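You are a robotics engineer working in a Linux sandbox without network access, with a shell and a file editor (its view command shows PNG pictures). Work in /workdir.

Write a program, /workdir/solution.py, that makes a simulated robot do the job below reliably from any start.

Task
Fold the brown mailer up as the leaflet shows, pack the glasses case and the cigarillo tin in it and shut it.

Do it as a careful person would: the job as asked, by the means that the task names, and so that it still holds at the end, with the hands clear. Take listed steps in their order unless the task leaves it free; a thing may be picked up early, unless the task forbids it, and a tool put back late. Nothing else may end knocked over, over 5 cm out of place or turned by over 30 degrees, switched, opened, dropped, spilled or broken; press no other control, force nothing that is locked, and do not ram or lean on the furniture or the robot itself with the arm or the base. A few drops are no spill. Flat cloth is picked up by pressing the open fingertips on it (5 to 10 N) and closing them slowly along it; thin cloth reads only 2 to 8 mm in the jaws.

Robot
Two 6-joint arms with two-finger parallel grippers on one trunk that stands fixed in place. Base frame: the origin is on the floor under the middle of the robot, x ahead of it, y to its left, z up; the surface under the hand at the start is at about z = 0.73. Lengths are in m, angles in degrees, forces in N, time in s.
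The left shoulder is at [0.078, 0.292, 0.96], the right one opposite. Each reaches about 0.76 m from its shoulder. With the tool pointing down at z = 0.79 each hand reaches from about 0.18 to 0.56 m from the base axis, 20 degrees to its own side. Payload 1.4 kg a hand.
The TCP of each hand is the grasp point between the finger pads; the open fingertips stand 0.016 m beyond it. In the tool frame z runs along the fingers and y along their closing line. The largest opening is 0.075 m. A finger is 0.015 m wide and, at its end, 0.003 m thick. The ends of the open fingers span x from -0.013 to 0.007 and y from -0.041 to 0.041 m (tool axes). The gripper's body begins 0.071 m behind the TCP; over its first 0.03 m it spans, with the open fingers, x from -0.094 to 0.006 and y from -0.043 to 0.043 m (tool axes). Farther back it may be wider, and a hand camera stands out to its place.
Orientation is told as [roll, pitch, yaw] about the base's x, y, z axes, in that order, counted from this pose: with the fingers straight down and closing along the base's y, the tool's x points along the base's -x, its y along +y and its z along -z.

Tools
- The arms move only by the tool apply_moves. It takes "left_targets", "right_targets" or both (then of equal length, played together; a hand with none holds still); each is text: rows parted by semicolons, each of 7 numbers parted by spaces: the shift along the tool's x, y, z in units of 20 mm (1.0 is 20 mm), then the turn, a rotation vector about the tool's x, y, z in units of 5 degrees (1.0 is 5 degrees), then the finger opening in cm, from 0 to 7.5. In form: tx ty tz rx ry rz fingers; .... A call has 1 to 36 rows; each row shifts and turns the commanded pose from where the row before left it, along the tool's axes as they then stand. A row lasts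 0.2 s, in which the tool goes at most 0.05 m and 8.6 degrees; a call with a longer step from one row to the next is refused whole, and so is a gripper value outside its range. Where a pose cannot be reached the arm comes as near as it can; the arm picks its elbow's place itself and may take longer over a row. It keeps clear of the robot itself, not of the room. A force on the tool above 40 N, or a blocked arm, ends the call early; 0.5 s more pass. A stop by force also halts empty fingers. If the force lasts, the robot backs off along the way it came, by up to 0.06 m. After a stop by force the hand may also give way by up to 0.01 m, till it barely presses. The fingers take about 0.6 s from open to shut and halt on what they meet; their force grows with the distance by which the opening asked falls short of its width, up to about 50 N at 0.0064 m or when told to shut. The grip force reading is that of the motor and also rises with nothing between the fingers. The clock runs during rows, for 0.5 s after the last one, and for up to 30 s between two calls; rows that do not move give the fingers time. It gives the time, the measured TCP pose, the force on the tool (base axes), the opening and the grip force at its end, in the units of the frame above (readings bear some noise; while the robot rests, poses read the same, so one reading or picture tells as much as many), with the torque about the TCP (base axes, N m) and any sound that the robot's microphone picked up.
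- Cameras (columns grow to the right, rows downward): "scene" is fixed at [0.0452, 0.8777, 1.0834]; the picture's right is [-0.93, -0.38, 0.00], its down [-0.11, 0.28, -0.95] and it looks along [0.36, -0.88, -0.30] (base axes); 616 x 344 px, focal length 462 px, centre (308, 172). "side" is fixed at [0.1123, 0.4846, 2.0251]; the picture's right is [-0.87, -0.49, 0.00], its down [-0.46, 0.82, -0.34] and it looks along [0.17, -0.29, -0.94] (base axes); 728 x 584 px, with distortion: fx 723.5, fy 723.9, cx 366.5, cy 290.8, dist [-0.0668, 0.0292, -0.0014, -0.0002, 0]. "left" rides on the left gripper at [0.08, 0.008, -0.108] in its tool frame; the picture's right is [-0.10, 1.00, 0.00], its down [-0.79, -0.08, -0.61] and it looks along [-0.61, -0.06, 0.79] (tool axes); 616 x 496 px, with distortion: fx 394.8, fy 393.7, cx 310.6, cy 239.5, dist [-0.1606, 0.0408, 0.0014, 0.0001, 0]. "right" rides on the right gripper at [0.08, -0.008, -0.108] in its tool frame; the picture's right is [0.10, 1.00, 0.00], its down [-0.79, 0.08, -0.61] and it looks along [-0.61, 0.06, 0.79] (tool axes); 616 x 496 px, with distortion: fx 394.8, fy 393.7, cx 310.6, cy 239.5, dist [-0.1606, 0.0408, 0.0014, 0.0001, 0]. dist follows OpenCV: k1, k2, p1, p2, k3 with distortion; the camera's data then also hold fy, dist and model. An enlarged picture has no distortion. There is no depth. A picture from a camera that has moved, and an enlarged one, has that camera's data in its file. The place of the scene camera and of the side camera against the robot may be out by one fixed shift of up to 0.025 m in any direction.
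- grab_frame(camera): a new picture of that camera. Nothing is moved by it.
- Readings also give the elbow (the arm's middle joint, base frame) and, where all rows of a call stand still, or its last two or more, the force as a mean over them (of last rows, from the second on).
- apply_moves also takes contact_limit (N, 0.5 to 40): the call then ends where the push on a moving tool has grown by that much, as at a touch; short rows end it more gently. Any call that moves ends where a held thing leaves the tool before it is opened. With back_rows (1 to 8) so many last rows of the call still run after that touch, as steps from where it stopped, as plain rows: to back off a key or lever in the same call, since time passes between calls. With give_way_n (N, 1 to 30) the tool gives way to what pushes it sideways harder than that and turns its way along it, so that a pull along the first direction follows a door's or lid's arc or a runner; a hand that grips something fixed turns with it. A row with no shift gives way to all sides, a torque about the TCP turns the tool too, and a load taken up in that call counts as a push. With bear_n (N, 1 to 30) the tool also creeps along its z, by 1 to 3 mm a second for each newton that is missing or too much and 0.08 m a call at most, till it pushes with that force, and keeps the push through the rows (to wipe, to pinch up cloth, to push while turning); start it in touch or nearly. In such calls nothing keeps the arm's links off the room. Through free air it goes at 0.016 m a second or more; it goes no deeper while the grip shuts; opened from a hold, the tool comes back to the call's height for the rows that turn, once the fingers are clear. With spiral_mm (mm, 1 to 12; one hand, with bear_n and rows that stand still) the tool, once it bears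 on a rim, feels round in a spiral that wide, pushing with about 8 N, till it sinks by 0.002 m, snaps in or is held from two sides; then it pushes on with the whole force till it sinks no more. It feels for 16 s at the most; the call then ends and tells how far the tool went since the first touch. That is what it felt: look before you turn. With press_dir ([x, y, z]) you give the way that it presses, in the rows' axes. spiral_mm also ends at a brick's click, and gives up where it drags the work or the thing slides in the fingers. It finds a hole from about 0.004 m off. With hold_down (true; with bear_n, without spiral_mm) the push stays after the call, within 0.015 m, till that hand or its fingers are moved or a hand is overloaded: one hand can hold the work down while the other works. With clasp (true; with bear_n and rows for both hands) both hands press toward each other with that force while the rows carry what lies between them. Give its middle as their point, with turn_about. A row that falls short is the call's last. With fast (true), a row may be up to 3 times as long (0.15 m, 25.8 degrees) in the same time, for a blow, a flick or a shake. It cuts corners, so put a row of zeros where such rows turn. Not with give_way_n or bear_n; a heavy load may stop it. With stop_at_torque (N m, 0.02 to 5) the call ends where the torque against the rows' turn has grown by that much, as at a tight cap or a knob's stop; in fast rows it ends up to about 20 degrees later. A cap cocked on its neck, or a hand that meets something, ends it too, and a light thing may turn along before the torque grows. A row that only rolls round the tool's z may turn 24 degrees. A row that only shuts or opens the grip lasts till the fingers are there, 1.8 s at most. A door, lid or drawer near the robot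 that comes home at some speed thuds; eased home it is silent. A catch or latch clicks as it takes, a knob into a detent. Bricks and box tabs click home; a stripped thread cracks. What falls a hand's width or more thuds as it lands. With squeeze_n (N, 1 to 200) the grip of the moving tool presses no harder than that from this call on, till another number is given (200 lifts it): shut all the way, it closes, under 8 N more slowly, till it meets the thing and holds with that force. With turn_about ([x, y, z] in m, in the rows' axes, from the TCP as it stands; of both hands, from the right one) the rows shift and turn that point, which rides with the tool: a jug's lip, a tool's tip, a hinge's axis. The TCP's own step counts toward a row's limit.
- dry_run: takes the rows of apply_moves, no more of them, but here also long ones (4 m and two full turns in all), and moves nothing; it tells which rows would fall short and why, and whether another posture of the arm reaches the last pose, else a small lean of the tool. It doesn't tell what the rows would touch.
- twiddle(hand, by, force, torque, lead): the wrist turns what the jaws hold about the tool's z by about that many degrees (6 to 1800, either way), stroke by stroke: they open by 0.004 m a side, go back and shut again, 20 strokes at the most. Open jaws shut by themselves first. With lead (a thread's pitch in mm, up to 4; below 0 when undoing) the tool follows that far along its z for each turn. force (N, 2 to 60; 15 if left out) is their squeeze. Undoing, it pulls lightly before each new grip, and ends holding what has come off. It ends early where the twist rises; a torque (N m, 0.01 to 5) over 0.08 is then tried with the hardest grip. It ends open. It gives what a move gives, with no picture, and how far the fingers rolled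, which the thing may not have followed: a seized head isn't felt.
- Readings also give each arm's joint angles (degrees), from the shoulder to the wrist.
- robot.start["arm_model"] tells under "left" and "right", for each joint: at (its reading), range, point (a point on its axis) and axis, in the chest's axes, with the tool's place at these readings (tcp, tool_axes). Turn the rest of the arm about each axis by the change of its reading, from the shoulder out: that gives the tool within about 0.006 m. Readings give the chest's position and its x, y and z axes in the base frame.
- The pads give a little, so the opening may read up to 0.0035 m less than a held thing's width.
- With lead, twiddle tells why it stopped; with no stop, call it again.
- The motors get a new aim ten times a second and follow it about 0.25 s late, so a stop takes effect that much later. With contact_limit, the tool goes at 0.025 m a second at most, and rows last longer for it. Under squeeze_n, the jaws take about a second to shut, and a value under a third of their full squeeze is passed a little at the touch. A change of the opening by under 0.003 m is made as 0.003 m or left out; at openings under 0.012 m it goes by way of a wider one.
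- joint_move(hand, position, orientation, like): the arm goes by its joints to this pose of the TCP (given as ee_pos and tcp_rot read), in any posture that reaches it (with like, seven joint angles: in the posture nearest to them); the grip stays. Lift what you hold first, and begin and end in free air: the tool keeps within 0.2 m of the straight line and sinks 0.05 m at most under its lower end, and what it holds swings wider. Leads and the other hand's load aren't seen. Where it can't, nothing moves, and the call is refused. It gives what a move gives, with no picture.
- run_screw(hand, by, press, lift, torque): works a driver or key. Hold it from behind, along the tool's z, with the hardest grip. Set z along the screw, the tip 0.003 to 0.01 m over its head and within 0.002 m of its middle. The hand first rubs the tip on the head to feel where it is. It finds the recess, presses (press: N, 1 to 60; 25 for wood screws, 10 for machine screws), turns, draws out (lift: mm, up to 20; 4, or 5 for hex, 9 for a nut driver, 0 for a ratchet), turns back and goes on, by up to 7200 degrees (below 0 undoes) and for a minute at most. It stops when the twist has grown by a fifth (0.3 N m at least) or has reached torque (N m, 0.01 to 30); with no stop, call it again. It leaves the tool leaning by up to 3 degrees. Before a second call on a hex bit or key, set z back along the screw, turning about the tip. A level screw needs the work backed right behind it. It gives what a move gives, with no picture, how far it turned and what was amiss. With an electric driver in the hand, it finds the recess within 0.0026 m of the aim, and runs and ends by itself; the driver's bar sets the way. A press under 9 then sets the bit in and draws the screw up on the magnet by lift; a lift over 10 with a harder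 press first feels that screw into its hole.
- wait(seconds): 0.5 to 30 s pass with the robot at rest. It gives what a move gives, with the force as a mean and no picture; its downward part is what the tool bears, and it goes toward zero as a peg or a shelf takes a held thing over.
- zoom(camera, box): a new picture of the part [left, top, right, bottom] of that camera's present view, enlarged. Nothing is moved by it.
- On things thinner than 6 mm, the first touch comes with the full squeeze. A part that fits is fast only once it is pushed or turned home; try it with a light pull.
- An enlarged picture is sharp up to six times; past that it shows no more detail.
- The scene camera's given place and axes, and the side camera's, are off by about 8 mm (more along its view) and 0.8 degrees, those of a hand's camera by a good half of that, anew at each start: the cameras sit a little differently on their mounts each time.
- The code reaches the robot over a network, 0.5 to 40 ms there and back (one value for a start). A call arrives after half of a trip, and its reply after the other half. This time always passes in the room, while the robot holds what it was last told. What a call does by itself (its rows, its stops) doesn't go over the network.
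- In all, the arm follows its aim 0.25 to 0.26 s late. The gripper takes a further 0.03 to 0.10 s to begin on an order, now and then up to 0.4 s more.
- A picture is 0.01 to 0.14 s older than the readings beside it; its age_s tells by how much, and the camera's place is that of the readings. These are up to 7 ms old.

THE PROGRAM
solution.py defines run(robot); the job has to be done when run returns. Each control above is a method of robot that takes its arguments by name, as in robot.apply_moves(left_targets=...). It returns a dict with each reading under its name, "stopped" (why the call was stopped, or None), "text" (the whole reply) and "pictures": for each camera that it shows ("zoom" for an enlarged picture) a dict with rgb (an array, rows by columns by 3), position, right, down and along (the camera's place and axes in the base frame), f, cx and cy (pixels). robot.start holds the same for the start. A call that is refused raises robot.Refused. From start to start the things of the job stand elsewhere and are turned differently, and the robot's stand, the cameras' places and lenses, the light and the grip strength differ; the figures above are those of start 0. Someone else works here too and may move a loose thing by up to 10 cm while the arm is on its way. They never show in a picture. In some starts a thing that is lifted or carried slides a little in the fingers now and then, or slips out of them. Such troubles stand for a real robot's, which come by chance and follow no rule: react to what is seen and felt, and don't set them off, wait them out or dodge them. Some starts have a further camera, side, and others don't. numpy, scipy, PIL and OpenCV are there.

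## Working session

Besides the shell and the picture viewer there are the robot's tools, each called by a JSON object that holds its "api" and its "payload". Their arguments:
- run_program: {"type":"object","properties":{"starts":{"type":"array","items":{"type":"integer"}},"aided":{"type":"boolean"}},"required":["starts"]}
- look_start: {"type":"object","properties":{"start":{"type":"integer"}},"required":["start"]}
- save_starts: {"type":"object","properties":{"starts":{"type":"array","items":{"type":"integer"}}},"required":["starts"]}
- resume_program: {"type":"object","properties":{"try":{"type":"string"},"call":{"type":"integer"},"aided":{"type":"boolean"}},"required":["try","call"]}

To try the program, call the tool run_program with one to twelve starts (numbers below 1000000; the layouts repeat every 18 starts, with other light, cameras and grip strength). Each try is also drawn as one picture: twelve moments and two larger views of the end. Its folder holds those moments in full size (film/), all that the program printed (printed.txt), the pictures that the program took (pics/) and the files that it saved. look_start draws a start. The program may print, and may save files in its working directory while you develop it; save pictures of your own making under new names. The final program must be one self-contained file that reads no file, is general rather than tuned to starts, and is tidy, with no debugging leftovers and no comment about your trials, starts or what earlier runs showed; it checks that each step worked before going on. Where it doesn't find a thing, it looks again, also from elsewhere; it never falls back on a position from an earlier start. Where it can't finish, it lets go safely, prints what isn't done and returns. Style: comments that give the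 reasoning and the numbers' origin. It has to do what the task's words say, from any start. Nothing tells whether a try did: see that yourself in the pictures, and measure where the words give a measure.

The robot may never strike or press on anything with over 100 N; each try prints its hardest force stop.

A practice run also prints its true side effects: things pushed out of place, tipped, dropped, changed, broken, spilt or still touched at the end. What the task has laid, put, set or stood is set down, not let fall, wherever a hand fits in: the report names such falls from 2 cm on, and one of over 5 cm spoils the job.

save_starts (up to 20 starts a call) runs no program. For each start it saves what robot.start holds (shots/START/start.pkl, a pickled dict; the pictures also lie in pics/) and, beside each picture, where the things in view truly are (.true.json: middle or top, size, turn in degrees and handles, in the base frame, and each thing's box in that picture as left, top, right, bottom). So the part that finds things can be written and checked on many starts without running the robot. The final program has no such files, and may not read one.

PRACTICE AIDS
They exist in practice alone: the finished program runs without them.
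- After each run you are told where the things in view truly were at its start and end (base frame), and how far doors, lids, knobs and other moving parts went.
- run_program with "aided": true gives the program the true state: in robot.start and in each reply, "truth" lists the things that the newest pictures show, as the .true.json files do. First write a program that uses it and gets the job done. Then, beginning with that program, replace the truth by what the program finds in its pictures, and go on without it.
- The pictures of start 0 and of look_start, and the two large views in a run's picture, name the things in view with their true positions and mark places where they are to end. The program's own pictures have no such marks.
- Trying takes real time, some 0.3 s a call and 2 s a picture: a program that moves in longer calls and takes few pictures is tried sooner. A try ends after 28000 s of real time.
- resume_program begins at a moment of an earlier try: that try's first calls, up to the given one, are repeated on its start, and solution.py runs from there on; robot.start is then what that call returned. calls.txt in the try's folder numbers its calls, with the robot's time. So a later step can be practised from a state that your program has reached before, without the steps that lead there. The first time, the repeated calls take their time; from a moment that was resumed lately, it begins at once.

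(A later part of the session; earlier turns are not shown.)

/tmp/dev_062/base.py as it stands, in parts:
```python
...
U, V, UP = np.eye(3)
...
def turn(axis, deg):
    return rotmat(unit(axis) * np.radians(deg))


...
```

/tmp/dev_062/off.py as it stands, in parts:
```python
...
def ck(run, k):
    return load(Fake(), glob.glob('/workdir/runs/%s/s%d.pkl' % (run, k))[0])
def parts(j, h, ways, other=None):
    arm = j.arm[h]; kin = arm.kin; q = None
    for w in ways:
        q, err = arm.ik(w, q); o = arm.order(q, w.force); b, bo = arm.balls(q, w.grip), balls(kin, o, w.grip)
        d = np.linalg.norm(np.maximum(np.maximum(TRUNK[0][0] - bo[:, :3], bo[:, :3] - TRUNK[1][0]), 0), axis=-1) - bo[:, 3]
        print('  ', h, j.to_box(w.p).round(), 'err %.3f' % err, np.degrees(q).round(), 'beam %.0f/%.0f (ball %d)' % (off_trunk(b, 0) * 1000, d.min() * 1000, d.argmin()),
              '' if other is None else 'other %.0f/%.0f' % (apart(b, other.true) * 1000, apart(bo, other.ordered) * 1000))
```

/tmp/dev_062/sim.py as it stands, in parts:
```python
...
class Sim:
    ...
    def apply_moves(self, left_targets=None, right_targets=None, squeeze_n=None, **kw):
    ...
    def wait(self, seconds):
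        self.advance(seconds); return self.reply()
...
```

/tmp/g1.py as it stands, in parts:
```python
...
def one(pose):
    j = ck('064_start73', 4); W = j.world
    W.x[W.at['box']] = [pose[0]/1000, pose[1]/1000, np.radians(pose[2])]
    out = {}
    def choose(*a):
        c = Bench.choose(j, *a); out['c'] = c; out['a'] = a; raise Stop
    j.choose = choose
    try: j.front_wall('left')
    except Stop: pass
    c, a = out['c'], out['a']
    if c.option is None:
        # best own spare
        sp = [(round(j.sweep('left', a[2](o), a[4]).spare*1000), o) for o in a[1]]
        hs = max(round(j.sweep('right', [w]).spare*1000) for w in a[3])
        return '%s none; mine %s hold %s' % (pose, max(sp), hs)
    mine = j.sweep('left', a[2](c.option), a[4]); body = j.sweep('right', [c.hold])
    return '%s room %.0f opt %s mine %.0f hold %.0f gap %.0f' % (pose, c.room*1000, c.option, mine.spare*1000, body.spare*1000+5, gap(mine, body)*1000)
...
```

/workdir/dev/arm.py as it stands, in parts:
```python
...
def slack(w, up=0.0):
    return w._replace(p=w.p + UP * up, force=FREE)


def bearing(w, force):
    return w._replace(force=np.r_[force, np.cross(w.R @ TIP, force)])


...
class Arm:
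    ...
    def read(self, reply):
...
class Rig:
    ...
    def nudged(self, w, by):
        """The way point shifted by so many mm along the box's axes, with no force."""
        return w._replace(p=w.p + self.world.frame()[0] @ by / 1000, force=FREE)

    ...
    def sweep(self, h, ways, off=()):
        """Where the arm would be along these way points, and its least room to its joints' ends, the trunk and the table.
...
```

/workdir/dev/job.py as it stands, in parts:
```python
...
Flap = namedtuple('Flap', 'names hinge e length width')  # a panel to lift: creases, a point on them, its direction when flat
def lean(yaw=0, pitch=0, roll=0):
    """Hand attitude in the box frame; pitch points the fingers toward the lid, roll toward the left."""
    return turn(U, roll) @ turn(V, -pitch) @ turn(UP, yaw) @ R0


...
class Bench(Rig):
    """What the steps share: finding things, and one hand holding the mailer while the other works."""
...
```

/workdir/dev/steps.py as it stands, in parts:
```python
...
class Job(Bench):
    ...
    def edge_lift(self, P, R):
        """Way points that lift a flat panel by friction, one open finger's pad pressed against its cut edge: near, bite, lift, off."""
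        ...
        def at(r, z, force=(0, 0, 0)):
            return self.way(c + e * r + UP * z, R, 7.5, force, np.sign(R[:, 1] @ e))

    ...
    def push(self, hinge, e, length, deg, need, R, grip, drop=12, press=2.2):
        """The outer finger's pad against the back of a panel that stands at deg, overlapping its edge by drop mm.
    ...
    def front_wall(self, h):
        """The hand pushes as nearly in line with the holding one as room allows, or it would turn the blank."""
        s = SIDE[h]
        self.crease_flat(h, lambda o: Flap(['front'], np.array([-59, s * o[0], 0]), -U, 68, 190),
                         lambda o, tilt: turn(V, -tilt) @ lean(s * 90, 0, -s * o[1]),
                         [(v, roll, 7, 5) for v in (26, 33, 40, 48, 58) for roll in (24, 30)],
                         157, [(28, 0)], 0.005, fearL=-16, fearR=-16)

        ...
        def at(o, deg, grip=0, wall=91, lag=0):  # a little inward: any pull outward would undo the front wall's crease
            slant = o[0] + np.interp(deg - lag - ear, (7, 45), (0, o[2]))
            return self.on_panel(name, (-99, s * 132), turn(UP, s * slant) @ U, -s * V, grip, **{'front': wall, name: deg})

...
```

View /workdir/runs/064_start73/film.png

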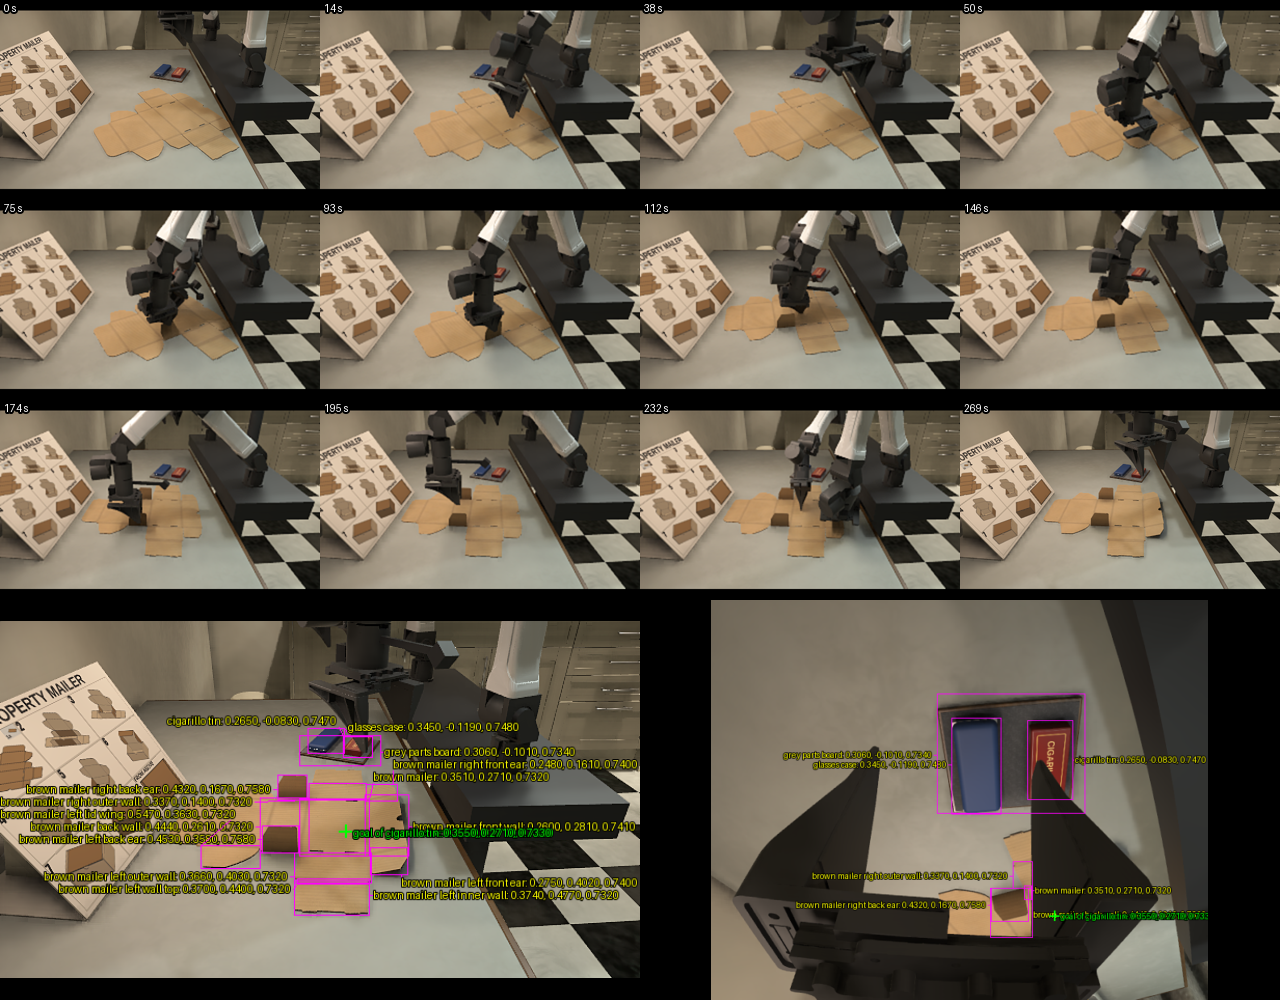

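```bash
cd /workdir && sed -i 's/    j.choose = choose/    j.choose = choose; j.holding = lambda h: False/' /tmp/g1.py && python3 /tmp/g1.py; grep -n "Not done" -B3 runs/064_start73/log.txt | tail -3; sed -n '189,193p' runs/064_start73/calls.txt | cut -c1-600
```

```text
pose [352.4 260.1   7.8] {'bearL': 85, 'bearR': 92}
[350. 260.   8.]
[350. 270.  -6.]
[350. 270.  -2.]
[345. 270.   3.]
[345. 270. -11.]
[350. 270. -16.]
(325, 400)
(350, 250, -11) room 5 opt (26, 30, 7, 5) mine 15 hold 22 gap 6
(350, 250, -6) room 5 opt (26, 30, 7, 5) mine 8 hold 22 gap 6
(350, 250, -2) room 4 opt (58, 24, 7, 5) mine 4 hold 22 gap 15
(350, 250, 3) room -2 opt (26, 24, 7, 5) mine -2 hold 15 gap 0
(350, 262, -11) room 5 opt (26, 30, 7, 5) mine 15 hold 22 gap 6
(350, 262, -6) room 5 opt (26, 30, 7, 5) mine 8 hold 22 gap 6
(350, 262, -2) room 3 opt (58, 24, 7, 5) mine 3 hold 14 gap 15
(350, 262, 3) none; mine (-2, (26, 24, 7, 5)) hold 47
(350, 274, -11) room 5 opt (26, 30, 7, 5) mine 15 hold 20 gap 6
(350, 274, -6) room 5 opt (26, 30, 7, 5) mine 8 hold 7 gap 6
(350, 274, -2) none; mine (3, (58, 30, 7, 5)) hold 40
(350, 274, 3) none; mine (-2, (26, 24, 7, 5)) hold 35
(358, 250, -11) room 5 opt (26, 30, 7, 5) mine 15 hold 22 gap 6
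(358, 250, -6) room 5 opt (26, 30, 7, 5) mine 15 hold 22 gap 6
(358, 250, -2) room 5 opt (26, 30, 7, 5) mine 11 hold 21 gap 6
(358, 250, 3) room 5 opt (26, 30, 7, 5) mine 5 hold 5 gap 6
(358, 262, -11) room 5 opt (26, 30, 7, 5) mine 15 hold 22 gap 6
(358, 262, -6) room 5 opt (26, 30, 7, 5) mine 15 hold 16 gap 6
(358, 262, -2) none; mine (12, (58, 24, 7, 5)) hold 47
(358, 262, 3) none; mine (6, (33, 24, 7, 5)) hold 42
(358, 274, -11) room 5 opt (26, 30, 7, 5) mine 15 hold 12 gap 6
(358, 274, -6) none; mine (19, (58, 30, 7, 5)) hold 38
(358, 274, -2) none; mine (11, (58, 30, 7, 5)) hold 35
(358, 274, 3) none; mine (6, (26, 24, 7, 5)) hold 30
(366, 250, -11) room 5 opt (26, 30, 7, 5) mine 15 hold 22 gap 6
(366, 250, -6) room 5 opt (26, 30, 7, 5) mine 15 hold 22 gap 6
(366, 250, -2) room 5 opt (26, 30, 7, 5) mine 15 hold 13 gap 6
(366, 250, 3) none; mine (14, (33, 24, 7, 5)) hold 48
(366, 262, -11) room 5 opt (26, 30, 7, 5) mine 15 hold 21 gap 6
(366, 262, -6) room 5 opt (26, 30, 7, 5) mine 15 hold 7 gap 6
(366, 262, -2) none; mine (20, (58, 24, 7, 5)) hold 42
(366, 262, 3) none; mine (14, (33, 24, 7, 5)) hold 37
(366, 274, -11) none; mine (21, (58, 24, 7, 5)) hold 38
(366, 274, -6) none; mine (21, (58, 24, 7, 5)) hold 33
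(366, 274, -2) none; mine (19, (58, 30, 7, 5)) hold 29
(366, 274, 3) none; mine (14, (26, 24, 7, 5)) hold 24
149-247.7 #187 raise_edge:1448 1.2s LOOK m0.88 box [-1.1  1.6 -0.1]  
150-251.4 #190 crease_flat:1499 |  | l [-112 18 32] e[0 0 0] g50 F[-1 0 0]
151:Not done: raise the front wall (left hand out of reach, approached as far as the arm can: row 2 (row 2: the arm would meet the robot's body; short by 0.004 m and 0.0 degrees)).
189 250.6 s joint_move
190 251.4 s joint_move
191 252.5 s apply_moves
192 254.2 s apply_moves
193 255.6 s apply_moves
```

```bash
cd /workdir && grep -n "ends = " -B2 -A2 /tmp/dev_062/arm.py; cat > /tmp/g2.py <<'EOF'
exec(open('/workdir/dev/feas.py').read())
j = ck('064_start73', 4); W = j.world
W.x[W.at['box']] = [.350, .273, np.radians(-6)]
out = {}
def choose(*a):
    c = Bench.choose(j, *a); out['c'] = c; out['a'] = a; raise Stop
j.choose = choose; j.holding = lambda h: False
try: j.front_wall('left')
except Stop: pass
c, a = out['c'], out['a']
o = (26, 30, 7, 5)
ways = a[2](o)
P = Flap(['front'], np.array([-59, o[0], 0]), -U, 68, 190)
R = turn(V, -7) @ lean(90, 0, -30)
p0 = j.push(P.hinge, P.e, P.length, 16, 1.2, R, 5, press=1.6)
first = j.nudged(p0, P.e * 10)
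ways = ways + [first, slack(first, .02)] + j.edge_lift(P, R)[3] + j.edge_lift(P, R)[0]
parts(j, 'left', ways)
for w in ways: print(round(j.sweep('left', [w]).spare * 1000), end=' ')
parts(j, 'right', [c.hold, bearing(c.hold, -27 * UP + 7 * -U)])
EOF
python3 /tmp/g2.py
```

```text
240-            for x, b, margin in zip((q, arm.order(q, w.force)), bodies[-1], (0.008, SHY)):
241-                # Near its stretched end the elbow is too stiff to push gently. A degree of room counts as 2 mm.
242:                ends = np.degrees([x - kin.lim[:, 0], kin.lim[:, 1] - x]) - [[0, 0, 20, 2, 2, 1], [0, 0, 6, 2, 2, 1]]
243-                spare = min(spare, ends.min() * 0.002, off_trunk(b, margin))
244-            b = bodies[-1][0]
--
280-            shifts = [(0, 0, 0, 0), (5, 0, 0, 0), (10, 0, 0, 0), (0, 0, 0, 6), (0, 0, 0, 12), (5, 5, 0, 0), (10, 6, 0, 0),
281-                      (0, 0, 10, 0), (4, 0, 10, 0), (10, 0, 10, 0), (16, 0, 6, 0), (8, 0, 20, 0)]
282:            ends = [Way(w.p + np.array(k) / 100 @ [UP, back, aside, -w.R[:, 2]], w.R, grip if any(k) else w.grip) for k in shifts]
283-            need = min(0.012, spare(w, w) - 0.001)
284-            return [(e, spare(w, e) - need, min(0.012, spare(e, e) - 0.001)) for e in ends]
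   left [-98.  30.  29.] err 0.000 [-38.  30. 142.  25.  64.  40.] beam 44/37 (ball 9) 
   left [-92.  30.  21.] err 0.000 [-37.  33. 140.  24.  64.  41.] beam 50/92 (ball 42) 
   left [-67.  30.  73.] err 0.000 [-33.  22. 136.  37.  63.  46.] beam 74/114 (ball 42) 
   left [-99.  30.  31.] err 0.000 [-38.  30. 142.  26.  64.  40.] beam 55/56 (ball 42) 
   left [-74.  30.  64.] err 0.000 [-34.  24. 137.  35.  63.  44.] beam 80/96 (ball 42) 
   left [-36.  30.  77.] err 0.000 [-29.  25. 130.  38.  62.  50.] beam 117/131 (ball 9) 
   left [-8. 30. 69.] err 0.000 [-26.  29. 125.  37.  61.  53.] beam 145/156 (ball 42) 
   left [15. 30. 44.] err 0.000 [-24.  37. 120.  34.  61.  56.] beam 168/158 (ball 58) 
   left [-110.   30.   26.] err 0.000 [-40.  30. 143.  25.  65.  38.] beam 44/36 (ball 9) 
   left [-110.   30.   46.] err 0.000 [-40.  25. 143.  30.  65.  38.] beam 44/36 (ball 9) 
   left [-77.  30.  75.] err 0.000 [-34.  21. 137.  37.  63.  44.] beam 64/58 (ball 9) 
   left [-101.   30.   62.] err 0.000 [-38.  22. 142.  34.  64.  40.] beam 41/34 (ball 9) 
   left [-99.  30.  51.] err 0.000 [-38.  25. 142.  31.  64.  40.] beam 43/36 (ball 9) 
   left [-98.  30.  29.] err 0.000 [-38.  30. 142.  25.  64.  40.] beam 44/37 (ball 9) 
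8 34 66 29 63 78 83 58 7 7 29 5 7 8    right [28. -8. 17.] err 0.000 [ 56.  79.  40.  20.  71. -21.] beam 156/45 (ball 58) 
   right [28. -8. 17.] err 0.000 [ 56.  79.  40.  20.  71. -21.] beam 156/27 (ball 58) 
```

```bash
cd /workdir && for k in 70 75 85; do echo == $k; awk '/^-- 10 /,/^-- 11/' runs/064_start$k/log.txt | grep -v "travel\|lift_off\|best" | cut -c1-230 | head -22; done; echo == 72;  awk '/^-- 9 /,/^-- 10/' runs/064_start72/log.txt | grep -v "travel\|lift_off\|best" | cut -c1-230 | grep -B8 -A6 TROUBLE
```

```text
== 70
-- 10 roll the left side #304
   hold right [ -7. -48.   5.] [  4. -25.  27.]
478.3 #308 hold:1285 0.5s LOOK m0.83 box [0.5 0.7 0.1] topL+3 
480.9 #309 hold:1294 | outerL=23 box 381 172 8 t0 | r [-10 -50 6] e[-3 -2 1] g0 F[-1 0 15]
   option (15, 40)
485.6 #313 roll:1697 0.8s LOOK m0.78 box [-0.1  2.9 -0.5] topL+4 
   STOP stopped in row 35 (right hand): the force on the tool passed its limit at 40 N (the readings are from after the stop); the commanded pose is now the m
495.8 #316 roll:1700 | innerL=87 topL=77 fearL=89 outerL=89 bearL=89 box 383 172 7 t0 | l [12 83 25] e[0 0 0] g16 F[0 0 0]
495.8 #316 TROUBLE stopped in row 35 (right hand): the force on the tool passed its limit at 40 N (the readin
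497.5 #317 let_go:1248 | innerL=109 topL=70 outerL=90 front=87 back=87 box 385 166 7 t0 | l [13 84 25] e[1 1 0] g30 F[0 0 0]
499.2 #318 let_go:1255 |  | l [-16 83 99] e[0 -2 -1] g30 F[0 0 -1]
500.5 #319 let_go:1248 |  box 386 161 9 t0 | r [-8 -49 6] e[1 2 1] g30 F[1 1 0]
502.5 #320 let_go:1255 |  box 384 156 10 t0 | r [-25 -62 94] e[-2 -1 -6] g30 F[0 0 -2]
502.5 #323 recover:2019 49.8s LOOK m0.72 box [ 1.7  6.1 -2.5] fearL-4 outerL-5 front+4 
   hold right [ -8. -47.   5.] [  2. -22.  58.]
535.6 #327 hold:1285 0.4s LOOK m0.81 box [ 0.8  2.8 -1.5] fearL-3 outerL-5 front+4 flap+3 
538.2 #328 hold:1294 |  | r [-8 -46 5] e[0 1 0] g0 F[0 1 17]
   option (15, 40)
540.7 #332 roll:1697 0.8s LOOK m0.80 box [-0.4  1.6 -0.3] fearL-3 outerL-3 front+3 
543.8 #333 roll:1700 |  | l [25 98 26] e[-7 3 -6] g30 F[1 0 2]
545.8 #334 press_home:1647 |  box 384 157 10 t0 | l [27 94 27] e[-5 -1 -5] g8 F[3 -1 0]
547.1 #335 press_home:1651 | topL=71 | l [28 96 27] e[-4 1 5] g8 F[-10 2 17]
== 75
-- 10 roll the left side #295
   hold right [ -8. -47.   5.] [  2. -22.  58.]
471.9 #299 hold:1285 0.4s LOOK m0.93 box [-0.3  0.2 -0.4]  
474.6 #300 hold:1294 |  | r [-13 -48 5] e[-5 -2 1] g0 F[0 -1 15]
   option (15, 40)
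479.4 #304 roll:1697 0.4s LOOK m0.85 box [-0.5  0.9 -0.3]  
   STOP stopped in row 35 (right hand): the force on the tool passed its limit at 40 N (the readings are from after the stop); the commanded pose is now the m
   STOP stopped (left hand): the held thing left the tool; the commanded pose is now the measured one
489.6 #307 roll:1700 | fearL=90 outerL=89 topL=90 bearL=89 innerL=74 box 387 168 3 t0 | l [11 85 24] e[0 0 0] g24 F[0 -1 0]
489.6 #307 TROUBLE stopped in row 35 (right hand): the force on the tool passed its limit at 40 N (the readin
490.7 #308 let_go:1248 | innerL=68 box 386 171 3 t0 | l [11 84 24] e[0 -1 0] g30 F[0 0 0]
492.4 #309 let_go:1255 | fearL=86 outerL=54 topL=56 innerL=40 box 380 159 8 t0 | l [-16 87 100] e[1 1 0] g30 F[-1 0 0]
493.8 #310 let_go:1248 |  | r [-13 -49 7] e[0 1 4] g30 F[-1 -2 0]
495.7 #311 let_go:1255 |  box 378 157 8 t0 | r [-21 -64 95] e[-2 -2 -5] g30 F[0 0 -2]
495.7 #314 recover:2019 48.7s LOOK m0.60 box [ 6.4  4.2 -3.7] outerL+6 
   hold right [ -8. -47.   5.] [  2. -22.  58.]
528.1 #318 hold:1285 0.8s LOOK m0.75 box [ 2.8  2.5 -0.1] front+3 outerL+7 
531.2 #319 hold:1294 |  | r [-12 -47 6] e[-4 -1 1] g0 F[-2 -1 15]
   option (15, 40)
535.1 #323 roll:1697 0.8s LOOK m0.77 box [-1.2  1.9  0.5] front+3 outerL+11 topL+5 
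   STOP stopped in row 35 (left hand): the held thing left the tool; the commanded pose is now the measured one
545.5 #325 roll:1700 | fearL=89 outerL=89 topL=82 innerL=83 box 380 157 7 t0 | l [14 84 23] e[-14 -3 -10] g24 F[0 0 1]
== 85
-- 10 roll the left side #298
   hold right [ -8. -47.   5.] [  2. -22.  58.]
462.8 #302 hold:1285 0.5s LOOK m0.91 box [-1.7  0.7  0.2] topL+5 
465.4 #303 hold:1294 |  | r [-10 -49 6] e[-2 -2 1] g0 F[0 0 17]
   option (15, 40)
470.1 #307 roll:1697 0.7s LOOK m0.79 box [-2.1  1.5  0.1] topL+5 
   STOP stopped in row 35 (right hand): the force on the tool passed its limit at 40 N (the readings are from after the stop); the commanded pose is now the m
   STOP stopped (left hand): the held thing left the tool; the commanded pose is now the measured one
481.0 #310 roll:1700 | outerL=89 fearL=89 topL=81 bearL=89 innerL=83 box 379 175 4 t0 | l [12 87 24] e[0 0 0] g24 F[0 1 1]
481.0 #310 TROUBLE stopped in row 35 (right hand): the force on the tool passed its limit at 40 N (the readin
482.4 #311 let_go:1248 | innerL=80 | l [13 88 24] e[0 1 0] g30 F[0 0 1]
484.1 #312 let_go:1255 | outerL=50 fearL=86 topL=53 innerL=47 box 372 171 9 t0 | l [-15 90 99] e[1 2 -1] g30 F[0 0 -2]
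485.4 #313 let_go:1248 |  box 372 168 10 t0 | r [-8 -53 5] e[1 0 3] g30 F[0 0 0]
487.3 #314 let_go:1255 | bearL=86 box 372 163 9 t0 | r [-15 -69 96] e[1 -4 -4] g30 F[0 -1 -1]
487.3 #317 recover:2019 43.4s LOOK m0.21 box [ 2.9 13.5 -3.9] outerL-26 topL-49 
487.3 #317 TROUBLE the mailer is not where it was
518.5 #318 let_go:1248 |  | l [-13 88 102] e[3 0 2] g30 F[0 0 -2]
519.5 #319 let_go:1255 |  | l [-13 88 102] e[3 0 2] g30 F[0 0 -1]
520.6 #320 let_go:1248 |  | r [-12 -67 103] e[4 -2 3] g30 F[1 0 -1]
521.7 #321 let_go:1255 |  | r [-21 -78 140] e[1 0 2] g30 F[1 4 0]
533.1 #324 survey:1169 |  | l [-28 157 294] e[-2 1 -1] g0 F[0 1 -1] r [-66 -291 294] e[0 1 -1] g0 F[-1 -3 -2]
534.9 #327 survey:1169 |  | l [-104 165 223] e[-3 2 -1] g0 F[0 0 1] r [-143 -285 222] e[-2 0 -2] g0 F[0 -2 0]
== 72
377.3 #236 back_wall:1628 | back=57 bearL=88 box 361 200 0 t0 | l [43 102 32] e[-13 7 -14] g2 F[4 0 -2]
379.9 #237 back_wall:1636 | back=19 box 362 199 0 t0 | l [76 96 43] e[2 1 -1] g30 F[-2 1 0]
379.9 #240 back_wall:1637 2.0s LOOK m0.80 box [-0.4  0.3 -0.4] topL+5 
384.1 #241 back_wall:1613 |  | l [77 99 34] e[0 4 -3] g30 F[-4 0 0]
385.5 #242 back_wall:1614 | bearL=90 box 362 200 0 t0 | l [76 97 35] e[-1 2 -3] g2 F[-4 -2 1]
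389.4 #244 slide:1365 | outerR=48 bearL=91 box 374 174 -1 t0 | l [89 69 35] e[-3 2 -2] g2 F[-5 1 2] r [31 -55 21] e[-1 -4 -4] g0 F[2 4 -1]
   STOP stopped in row 5 (right hand): the force on the tool passed its limit at 40 N (the readings are from after the stop); the commanded pose is now the me
392.3 #247 back_wall:1625 |  | r [18 -26 7] e[0 0 0] g0 F[1 0 0]
392.3 #247 TROUBLE stopped in row 5 (right hand): the force on the tool passed its limit at 40 N (the reading
394.0 #248 recover:2013 |  | r [18 -26 8] e[-1 -3 3] g0 F[-2 -4 21]
395.4 #249 let_go:1248 | bearL=88 | l [77 94 35] e[0 0 0] g30 F[-1 -1 0]
397.2 #250 let_go:1255 |  | l [81 94 96] e[5 0 -4] g30 F[1 0 -2]
397.2 #253 recover:2019 23.4s LOOK m0.82 box [ 0.1  0.  -0.2] front+3 topL+5 
423.6 #257 back_wall:1611 0.4s LOOK m0.82 box [ 0.1  0.2 -0. ] front+3 topL+5 
425.5 #258 back_wall:1613 |  | l [74 95 35] e[-4 0 -2] g30 F[-1 0 1]
```

```bash
cd /workdir && cp -r dev /tmp/dev_064 && cat dev/dbg.py && grep -h "STOP" runs/064_*/log.txt | cut -c1-90 | sed 's/row [0-9]*/row N/' | sort | uniq -c
```

```text
import pickle, sys, time, traceback
np.set_printoptions(precision=1, suppress=True, linewidth=200)
SHORT = {'front wall': 'front', 'back wall': 'back', 'lid': 'lid'}
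for _s, _n in LETTER.items():
    SHORT.update({_s + ' front ear': 'fear' + _n, _s + ' back ear': 'bear' + _n, _s + ' outer wall': 'outer' + _n, _s + ' wall top': 'top' + _n, _s + ' inner wall': 'inner' + _n, _s + ' lid wing': 'wing' + _n})
def truth(r):
    return {t['name'].replace('brown mailer', '').strip() or 'box': t for t in r.get('truth') or []}
def tangles(T):
    return {SHORT.get(n, 'flap' if 'flap' in n else n): t['now'] for n, t in T.items() if 'now' in t}
class Counted:
    npic = 0
    def __init__(self, robot, n=0): self._r, self.n, self.start, self.Refused, self.last, self.pics, self.T = robot, n, robot.start, robot.Refused, robot.start, {}, truth(robot.start)
    def __getattr__(self, k):
        def f(**kw):
            r = getattr(self._r, k)(**kw); self.n += 1
            if 'time_s' in r: self.last = r
            self.npic += len(r.get('pictures') or ())
            self.T = {**self.T, **truth(r)}
            if RAW and 'time_s' in r: log('   RAW', k, r['text'][:700].replace('\n', ' / ') if RAW > 1 else '', r.get('right_ee_pos'), r.get('right_joint angles'))
            if r.get('stopped'): log('   STOP', r['stopped'][:150])
            if 'click' in r.get('text', '') or 'thud' in r.get('text', ''): log('   SOUND', re.findall(r'click|thud', r['text']))
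            return r
        return f
def log(*a, show=False):
    s = ' '.join(map(str, a)); open('log.txt', 'a').write(s + '\n')
    if show: print(s)
FIX = True
RAW = 0
SPLIT = {}
class Job(Job):
    def __init__(self, robot):
        super().__init__(Counted(robot)); self.shown = {}; self.k = 0
    def changes(self):
        T = self.robot.T; new = {n: a for n, a in tangles(T).items() if abs(a - self.shown.get(n, 0)) > 0.9}; self.shown.update(new); b = T.get('box')
        s = ' '.join('%s=%.0f' % x for x in new.items())
        for n in ['box'] + list(GOODS):
            if n in T:
                t = '%s %.0f %.0f%s %.0f t%.0f' % (n[-4:], *np.array(T[n]['centre'][:2]) * 1000, '' if n == 'box' else ' %.0f' % (T[n]['centre'][2] * 1000), T[n].get('yaw', 0) + 90, T[n].get('tilt', 0))
                if self.shown.get('_' + n) != t: s += ' ' + t; self.shown['_' + n] = t
        return s
    def where(self):
        f = sys._getframe(2)
        while f.f_code.co_name in ('work', 'push_over') and f.f_back: f = f.f_back
        return '%5.1f #%d %s:%d' % (self.robot.last['time_s'], self.robot.n, f.f_code.co_name, f.f_lineno)
    def move(self, ways, *a, **k):
        f = sys._getframe(1)
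        while f.f_code.co_name in ('work', 'push_over'): f = f.f_back
        n, c = max(map(len, ways.values())), SPLIT.get(f.f_code.co_name)
        if c and n > 8:
            for i in range(0, n, c): self.move({h: w[i:i + c] or w[-1:] for h, w in ways.items()}, *a, **{**k, 'rest': k.get('rest', 0) * (i + c >= n)})
            return
        try: super().move(ways, *a, **k)
        finally:
            out = []
            for h in ways:
                arm = self.arm[h]; p, R = arm.true(); Rb = self.world.frame()[0]
                out.append('%s %s e%s g%.0f F%s' % (h[0], self.to_box(p + R @ TIP).round().astype(int), ((p + R @ TIP - arm.aim.p - arm.aim.R @ TIP) @ Rb * 1000).round().astype(int), arm.opening * 1000, (np.array(self.robot.last[h + '_ft_force']) @ Rb).round().astype(int)))
            if RAW: log('   CMD', self.arm['right'].cmd.p * 1000, np.degrees(self.arm['right'].q), np.degrees(self.arm['right'].lag))
            log(self.where(), '|', self.changes(), '|', re.sub(r'\[ +', '[', re.sub(' +', ' ', ' '.join(out))))
    def masked(self, view):
        view.n = self.robot.npic
        return super().masked(view)
    def errors(self):
        T = self.robot.T; W = self.world
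        if 'box' not in T: return None, {}
        box = np.r_[T['box']['centre'][:2], np.radians(T['box']['yaw'] + 90)]; A = W.angles()
        return box, {n: A[n] - a for n, a in tangles(T).items() if n in A}
    def record(self, kind, pre, views, args, where):
        W = self.world; box, E = self.errors()
        slim = [{k: cv2.imencode('.png', a)[1] if k == 'hidden' else a for k, a in vars(v).items() if k not in ('rgb', 'warm', 'light')} for v in views]
        pickle.dump(dict(kind=kind, where=where, pre=pre, post=(W.x.copy(), W.P.copy()), views=slim, args=args, box=box, folds=tangles(self.robot.T)), open('looks.pkl', 'ab'))
        if box is None: return log(where, kind, 'm%.2f' % W.match(views), W.pose * [1000, 1000, 57.3], ' '.join('%s=%.0f' % x for x in W.angles().items() if abs(x[1]) > 2))
        d = (W.pose - box) * [1000, 1000, 57.3]; bad = {}
        for n in 'LR':
            if 'top' + n in E and 'inner' + n in E: E['top' + n] += E.pop('inner' + n)
        E = {n: e for n, e in E.items() if W.loose[HINGES.index(n)]}; bad = [n for n, e in E.items() if abs(e) > 9]
        log(where, kind.upper(), 'm%.2f' % W.match(views), 'box', d, ' '.join('%s%+.0f' % x for x in E.items() if abs(x[1]) > 2.5), 'FIXED' * bool(FIX and bad))
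        if FIX:
            for n in bad:
                for m in [n] + ['inner' + n[-1]] * (n[:3] == 'top'): W.reset(W.hinge(m), np.radians(tangles(self.robot.T)[m]), 0.03)
    def close_up(self):
        v = super().close_up(); self.seen.append(v); return v
    seen = []
    def view(self, name):
        v = super().view(name); self.seen.append(v); return v
    def look(self, slid=1.5, sd=8, others=(), **folds):
        W = self.world; pre = W.x.copy(), W.P.copy(), list(W.doubted); self.seen = []; t = time.process_time()
        try: return super().look(slid, sd, others, **folds)
        finally: self.record('look', pre, self.seen, (slid, sd, folds, others), self.where() + ' %.1fs' % (time.process_time() - t)); self.seen = []
    def calibrate(self):
        W = self.world; pre = W.x.copy(), W.P.copy(), list(W.doubted); self.seen = []
        pickle.dump({h: vars(k) for h, k in W.kin.items()}, open('kin.pkl', 'wb'))
        try: super().calibrate()
        finally: self.record('calib', pre, self.seen, (), self.where()); self.seen = []
        log('arms', *[np.degrees(W.x[W.at[h]][:6]) for h in HANDS], *[W.x[W.at[h + ' cam'][:3]] * 1000 for h in HANDS], {n: p * [1000, 1000, 57.3] for n, p in self.goods.items()})
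    def hold(self, h, w):
        log('   hold', h, self.to_box(w.p + w.R @ TIP).round(), Rotation.from_matrix(self.world.frame()[0].T @ w.R @ R0.T).as_euler('xyz', degrees=True).round()); super().hold(h, w)
    def pair(self, *a, **k):
        o = super().pair(*a, **k); log('   option', o); return o
    def drag(self):
        log('   place', self.place * [1000, 1000, 57.3]); super().drag()
    def best(self, *a, **k):
        o = super().best(*a, **k); log('   best', o); return o
    def recover(self, trouble, *a):
        log('%5.1f #%d TROUBLE' % (self.robot.last['time_s'], self.robot.n), str(trouble)[:90], show=True); super().recover(trouble, *a)
    def attempt(self, what, *a):
        log('--', self.k, what, '#%d' % self.robot.n)
        try: super().attempt(what, *a)
        except Halt: raise
        except Exception:
            log(traceback.format_exc()); print('ERROR'); raise Halt('error')
        self.k += 1; r, self.robot, self.seen = self.robot, None, []
        pickle.dump(dict(n=r.n, T=r.T, world={k: v for k, v in vars(self.world).items() if k != 'kin'}, kin={h: vars(k) for h, k in self.world.kin.items()}, scene=vars(self.scene),
                         arm={h: {k: tuple(v) if k in ('aim', 'cmd') else v for k, v in vars(a).items() if k not in ('world', 'kin')} for h, a in self.arm.items()},
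                         extra={k: v for k, v in vars(self).items() if k not in ('robot', 'world', 'arm', 'scene', 'taken_from', 'anchor')}), open('s%d.pkl' % self.k, 'wb'))
        self.robot = r
def load(robot, path):
    d = pickle.load(open(path, 'rb'))
    def make(cls, v): o = object.__new__(cls); vars(o).update(v); return o
    j = make(Job, d['extra']); j.robot = Counted(robot, d['n']); j.taken_from = j.anchor = None; vars(j).setdefault('slips', 0); vars(j).setdefault('closed', False); j.robot.T = d['T']; j.scene = make(View, d['scene'])
    j.world = make(World, d['world']); j.world.kin = {h: make(Kin, d['kin'][h]) for h in HANDS}; j.arm = {}; vars(j.world).setdefault('loose', np.ones(16, bool))
    for h in HANDS:
        a = j.arm[h] = make(Arm, d['arm'][h]); a.aim, a.cmd, a.world, a.kin = Way(*a.aim), Way(*a.cmd), j.world, j.world.kin[h]; vars(a).setdefault('load', None)
    pickle.dump(d['kin'], open('kin.pkl', 'wb'))
    return j
RESUME, LAST = None, 99
def run(robot):
    job = load(robot, RESUME) if RESUME else Job(robot)
    todo = job.steps()[job.k:LAST]
    try:
        while todo:
            job.attempt(*todo[0]); todo.pop(0)
    except Halt as why:
        log('Not done: %s (%s).' % (todo[0][0], why), show=True)
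    try:
        job.hands_off()
        for h in HANDS: job.park(h)
    except (Halt, robot.Refused) as why:
        log('The hands could not be parked (%s).' % why, show=True)
    log('END %.0f s' % job.robot.last['time_s'], show=True)
      2    STOP stopped (left hand): the held thing left the tool; the commanded pose is now the m
      2    STOP stopped in row N (left hand): the held thing left the tool; the commanded pose is
      1    STOP stopped in row N (left hand): the held thing left the tool; the commanded pose is 
      3    STOP stopped in row N (right hand): the force on the tool passed its limit at 40 N (th
      1    STOP stopped in row N (right hand): the force on the tool passed its limit at 40 N (the
      6    STOP stopped in row N (right hand): the held thing left the tool; the commanded pose i
      1    STOP stopped in row N (right hand): the held thing left the tool; the commanded pose is
```

```bash
cd /workdir && cat > solution.py <<'EOF'
def run(robot):
    def show(r): print(r['stopped'], r['left_ee_pos'], r['left_ft_force'], r['right_ee_pos'], r['right_ft_force'])
    s = robot.start
    n = lambda h: int((s[h + '_ee_pos'][2] - 0.76) / 0.02)
    show(robot.apply_moves(left_targets=';'.join(['0 0 1 0 0 0 0'] * n('left'))))
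    show(robot.apply_moves(right_targets=';'.join(['0 0 1 0 0 0 0'] * n('right'))))
    for _ in range(10):
        r = robot.apply_moves(left_targets='0 0 0.25 0 0 0 0;0 0 0.25 0 0 0 0')
        if r['left_ft_force'][2] > 17: break
    show(r)
    r = robot.apply_moves(right_targets=';'.join(['0 0 0.3 0 0 0 0'] * 36)); show(r); print(r['text'][:400])
    show(robot.wait(seconds=1))
    show(robot.apply_moves(left_targets='0 0 0 0 0 0 0;0 0 0 0 0 0 0'))
    show(robot.apply_moves(left_targets='0 0 -0.5 0 0 0 0;0 0 0 0 0 0 0'))
EOF
```

```text
(no output)
```

{"api": "run_program", "payload": {"starts": [0], "aided": true}}

```text
start 0: the program ran to its end; ended at 16 s after 10 calls; force stops 1, the hardest at 42 N; side effects: none; picture: runs/065_start0/film.png
truly, at the start (base frame, m): brown mailer middle [0.273, 0.217, 0.731], turned -105.0 degrees; glasses case middle [0.31, -0.233, 0.748], turned -9.0 degrees; brown mailer inside top [0.277, 0.216, 0.733], turned -105.0 degrees; cigarillo tin middle [0.324, -0.147, 0.747], turned -9.0 degrees; brown mailer right inner wall middle [0.219, 0.017, 0.731], turned to 0.0 degrees (shut 90.0, open 0.0); brown mailer right wall top middle [0.229, 0.053, 0.731], turned to 0.0 degrees (shut 90.0, open 0.0); brown mailer right outer wall middle [0.239, 0.089, 0.731], turned to -0.0 degrees (shut 90.0, open 0.0); brown mailer right back ear middle [0.33, 0.076, 0.731], turned to 0.0 degrees (shut 90.0, open 0.0); brown mailer back wall middle [0.363, 0.193, 0.731], turned to -0.0 degrees (shut 90.0, open 0.0); grey parts board middle [0.317, -0.191, 0.734], turned -9.0 degrees; brown mailer front wall middle [0.184, 0.241, 0.731], turned to 0.0 degrees (shut 90.0, open 0.0); brown mailer right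 lid wing middle [0.422, 0.06, 0.731], turned to 0.0 degrees (shut 90.0, open 0.0); brown mailer right front ear middle [0.153, 0.124, 0.731], turned to -0.0 degrees (shut 90.0, open 0.0); brown mailer left outer wall middle [0.308, 0.345, 0.731], turned to -0.0 degrees (shut 90.0, open 0.0); brown mailer left back ear middle [0.394, 0.31, 0.731], turned to 0.0 degrees (shut 90.0, open 0.0); brown mailer lid middle [0.451, 0.169, 0.731], turned to -0.0 degrees (shut 90.0, open 0.0)
truly, at the end (base frame, m): brown mailer middle [0.273, 0.217, 0.731], turned -105.0 degrees; glasses case middle [0.31, -0.233, 0.748], turned -9.0 degrees; brown mailer inside top [0.277, 0.216, 0.733], turned -105.0 degrees; cigarillo tin middle [0.324, -0.147, 0.747], turned -9.0 degrees; brown mailer right inner wall middle [0.219, 0.018, 0.732], turned to -0.0 degrees (shut 90.0, open 0.0); brown mailer back wall middle [0.363, 0.193, 0.732], turned to 0.0 degrees (shut 90.0, open 0.0); brown mailer right wall top middle [0.229, 0.053, 0.732], turned to -0.0 degrees (shut 90.0, open 0.0); brown mailer right outer wall middle [0.238, 0.089, 0.732], turned to 0.0 degrees (shut 90.0, open 0.0); brown mailer front wall middle [0.184, 0.242, 0.732], turned to 0.0 degrees (shut 90.0, open 0.0); brown mailer right back ear middle [0.33, 0.076, 0.732], turned to 0.0 degrees (shut 90.0, open 0.0); brown mailer right front ear middle [0.153, 0.124, 0.732], turned to 0.0 degrees (shut 90.0, open 0.0); grey parts board middle [0.317, -0.191, 0.734], turned -9.0 degrees; brown mailer left outer wall middle [0.308, 0.345, 0.732], turned to 0.0 degrees (shut 90.0, open 0.0); brown mailer left back ear middle [0.394, 0.31, 0.732], turned to 0.0 degrees (shut 90.0, open 0.0); brown mailer lid middle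 [0.451, 0.168, 0.732], turned to -0.0 degrees (shut 90.0, open 0.0); brown mailer right lid wing middle [0.422, 0.06, 0.732], turned to 0.0 degrees (shut 90.0, open 0.0)
truly, parts that move: brown mailer right inner wall turns from 90 (shut) to 0 (open) degrees: 0 at the start, 0 to 0 on the way, -0 at the end; brown mailer right wall top turns from 90 (shut) to 0 (open) degrees: 0 at the start, 0 to 0 on the way, -0 at the end; brown mailer right outer wall turns from 90 (shut) to 0 (open) degrees: -0 at the start, -0 to -0 on the way, 0 at the end; brown mailer right back ear turns from 90 (shut) to 0 (open) degrees: 0 at the start, 0 to 0 on the way, 0 at the end; brown mailer back wall turns from 90 (shut) to 0 (open) degrees: -0 at the start, -0 to -0 on the way, 0 at the end; brown mailer front wall turns from 90 (shut) to 0 (open) degrees: 0 at the start, 0 to 0 on the way, 0 at the end; brown mailer right lid wing turns from 90 (shut) to 0 (open) degrees: 0 at the start, 0 to 0 on the way, 0 at the end; brown mailer right front ear turns from 90 (shut) to 0 (open) degrees: -0 at the start, -0 to -0 on the way, 0 at the end
None [0.2787, 0.1854, 0.775] [-0.1, -0.1, 1.1] [0.2666, -0.0466, 0.9818] [-0.2, 0.2, -0.5]
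None [0.2829, 0.1838, 0.7739] [0.5, -0.6, 1.0] [0.2658, -0.0445, 0.7693] [-0.7, 0.7, 1.7]
None [0.2835, 0.1841, 0.7495] [-1.4, 0.9, 20.0] [0.2682, -0.0422, 0.7687] [0.2, 0.7, 1.4]
stopped in row 15 (right hand): the force on the tool passed its limit at 42 N (the readings are from after the stop); the commanded pose is now the measured one [0.2836, 0.1836, 0.7499] [0.6, -0.1, 2.8] [0.2679, -0.0399, 0.7491] [0.4, -0.5, 4.0]
time_s: 12.9
left_ee_pos: [0.2836, 0.1836, 0.7499]
left_tcp_rot: [-0.1, -0.5, -0.5]
left_ft_force: [0.6, -0.1, 2.8]
left_torque: [-0.02, -0.02, 0.02]
left_opening: 0.0
left_grasp_force: 37.8
left_joint angles: [23.7, 27.4, 0.0, 130.4, 21.8, 90.1, 23.2]
left_elbow: [0.1891, 0.2431, 1.1937]
right_ee_pos: [0.2679, -0.0399, 0.7491]
right_tcp_rot: [1.6, 2.8, 1.2]
right_ft_force: [0.4, -0.5, 4.0]
right_
None [0.2836, 0.1836, 0.7499] [0.6, -0.7, 2.2] [0.2678, -0.0399, 0.7492] [0.2, 0.1, 3.4]
None [0.2836, 0.1836, 0.7499] [-0.6, 0.3, 1.8] [0.2678, -0.0399, 0.7492] [-0.1, -0.3, 3.7]
None [0.2804, 0.1853, 0.7541] [1.6, -0.6, -1.8] [0.2678, -0.0399, 0.7492] [0.0, -0.9, 2.6]
```

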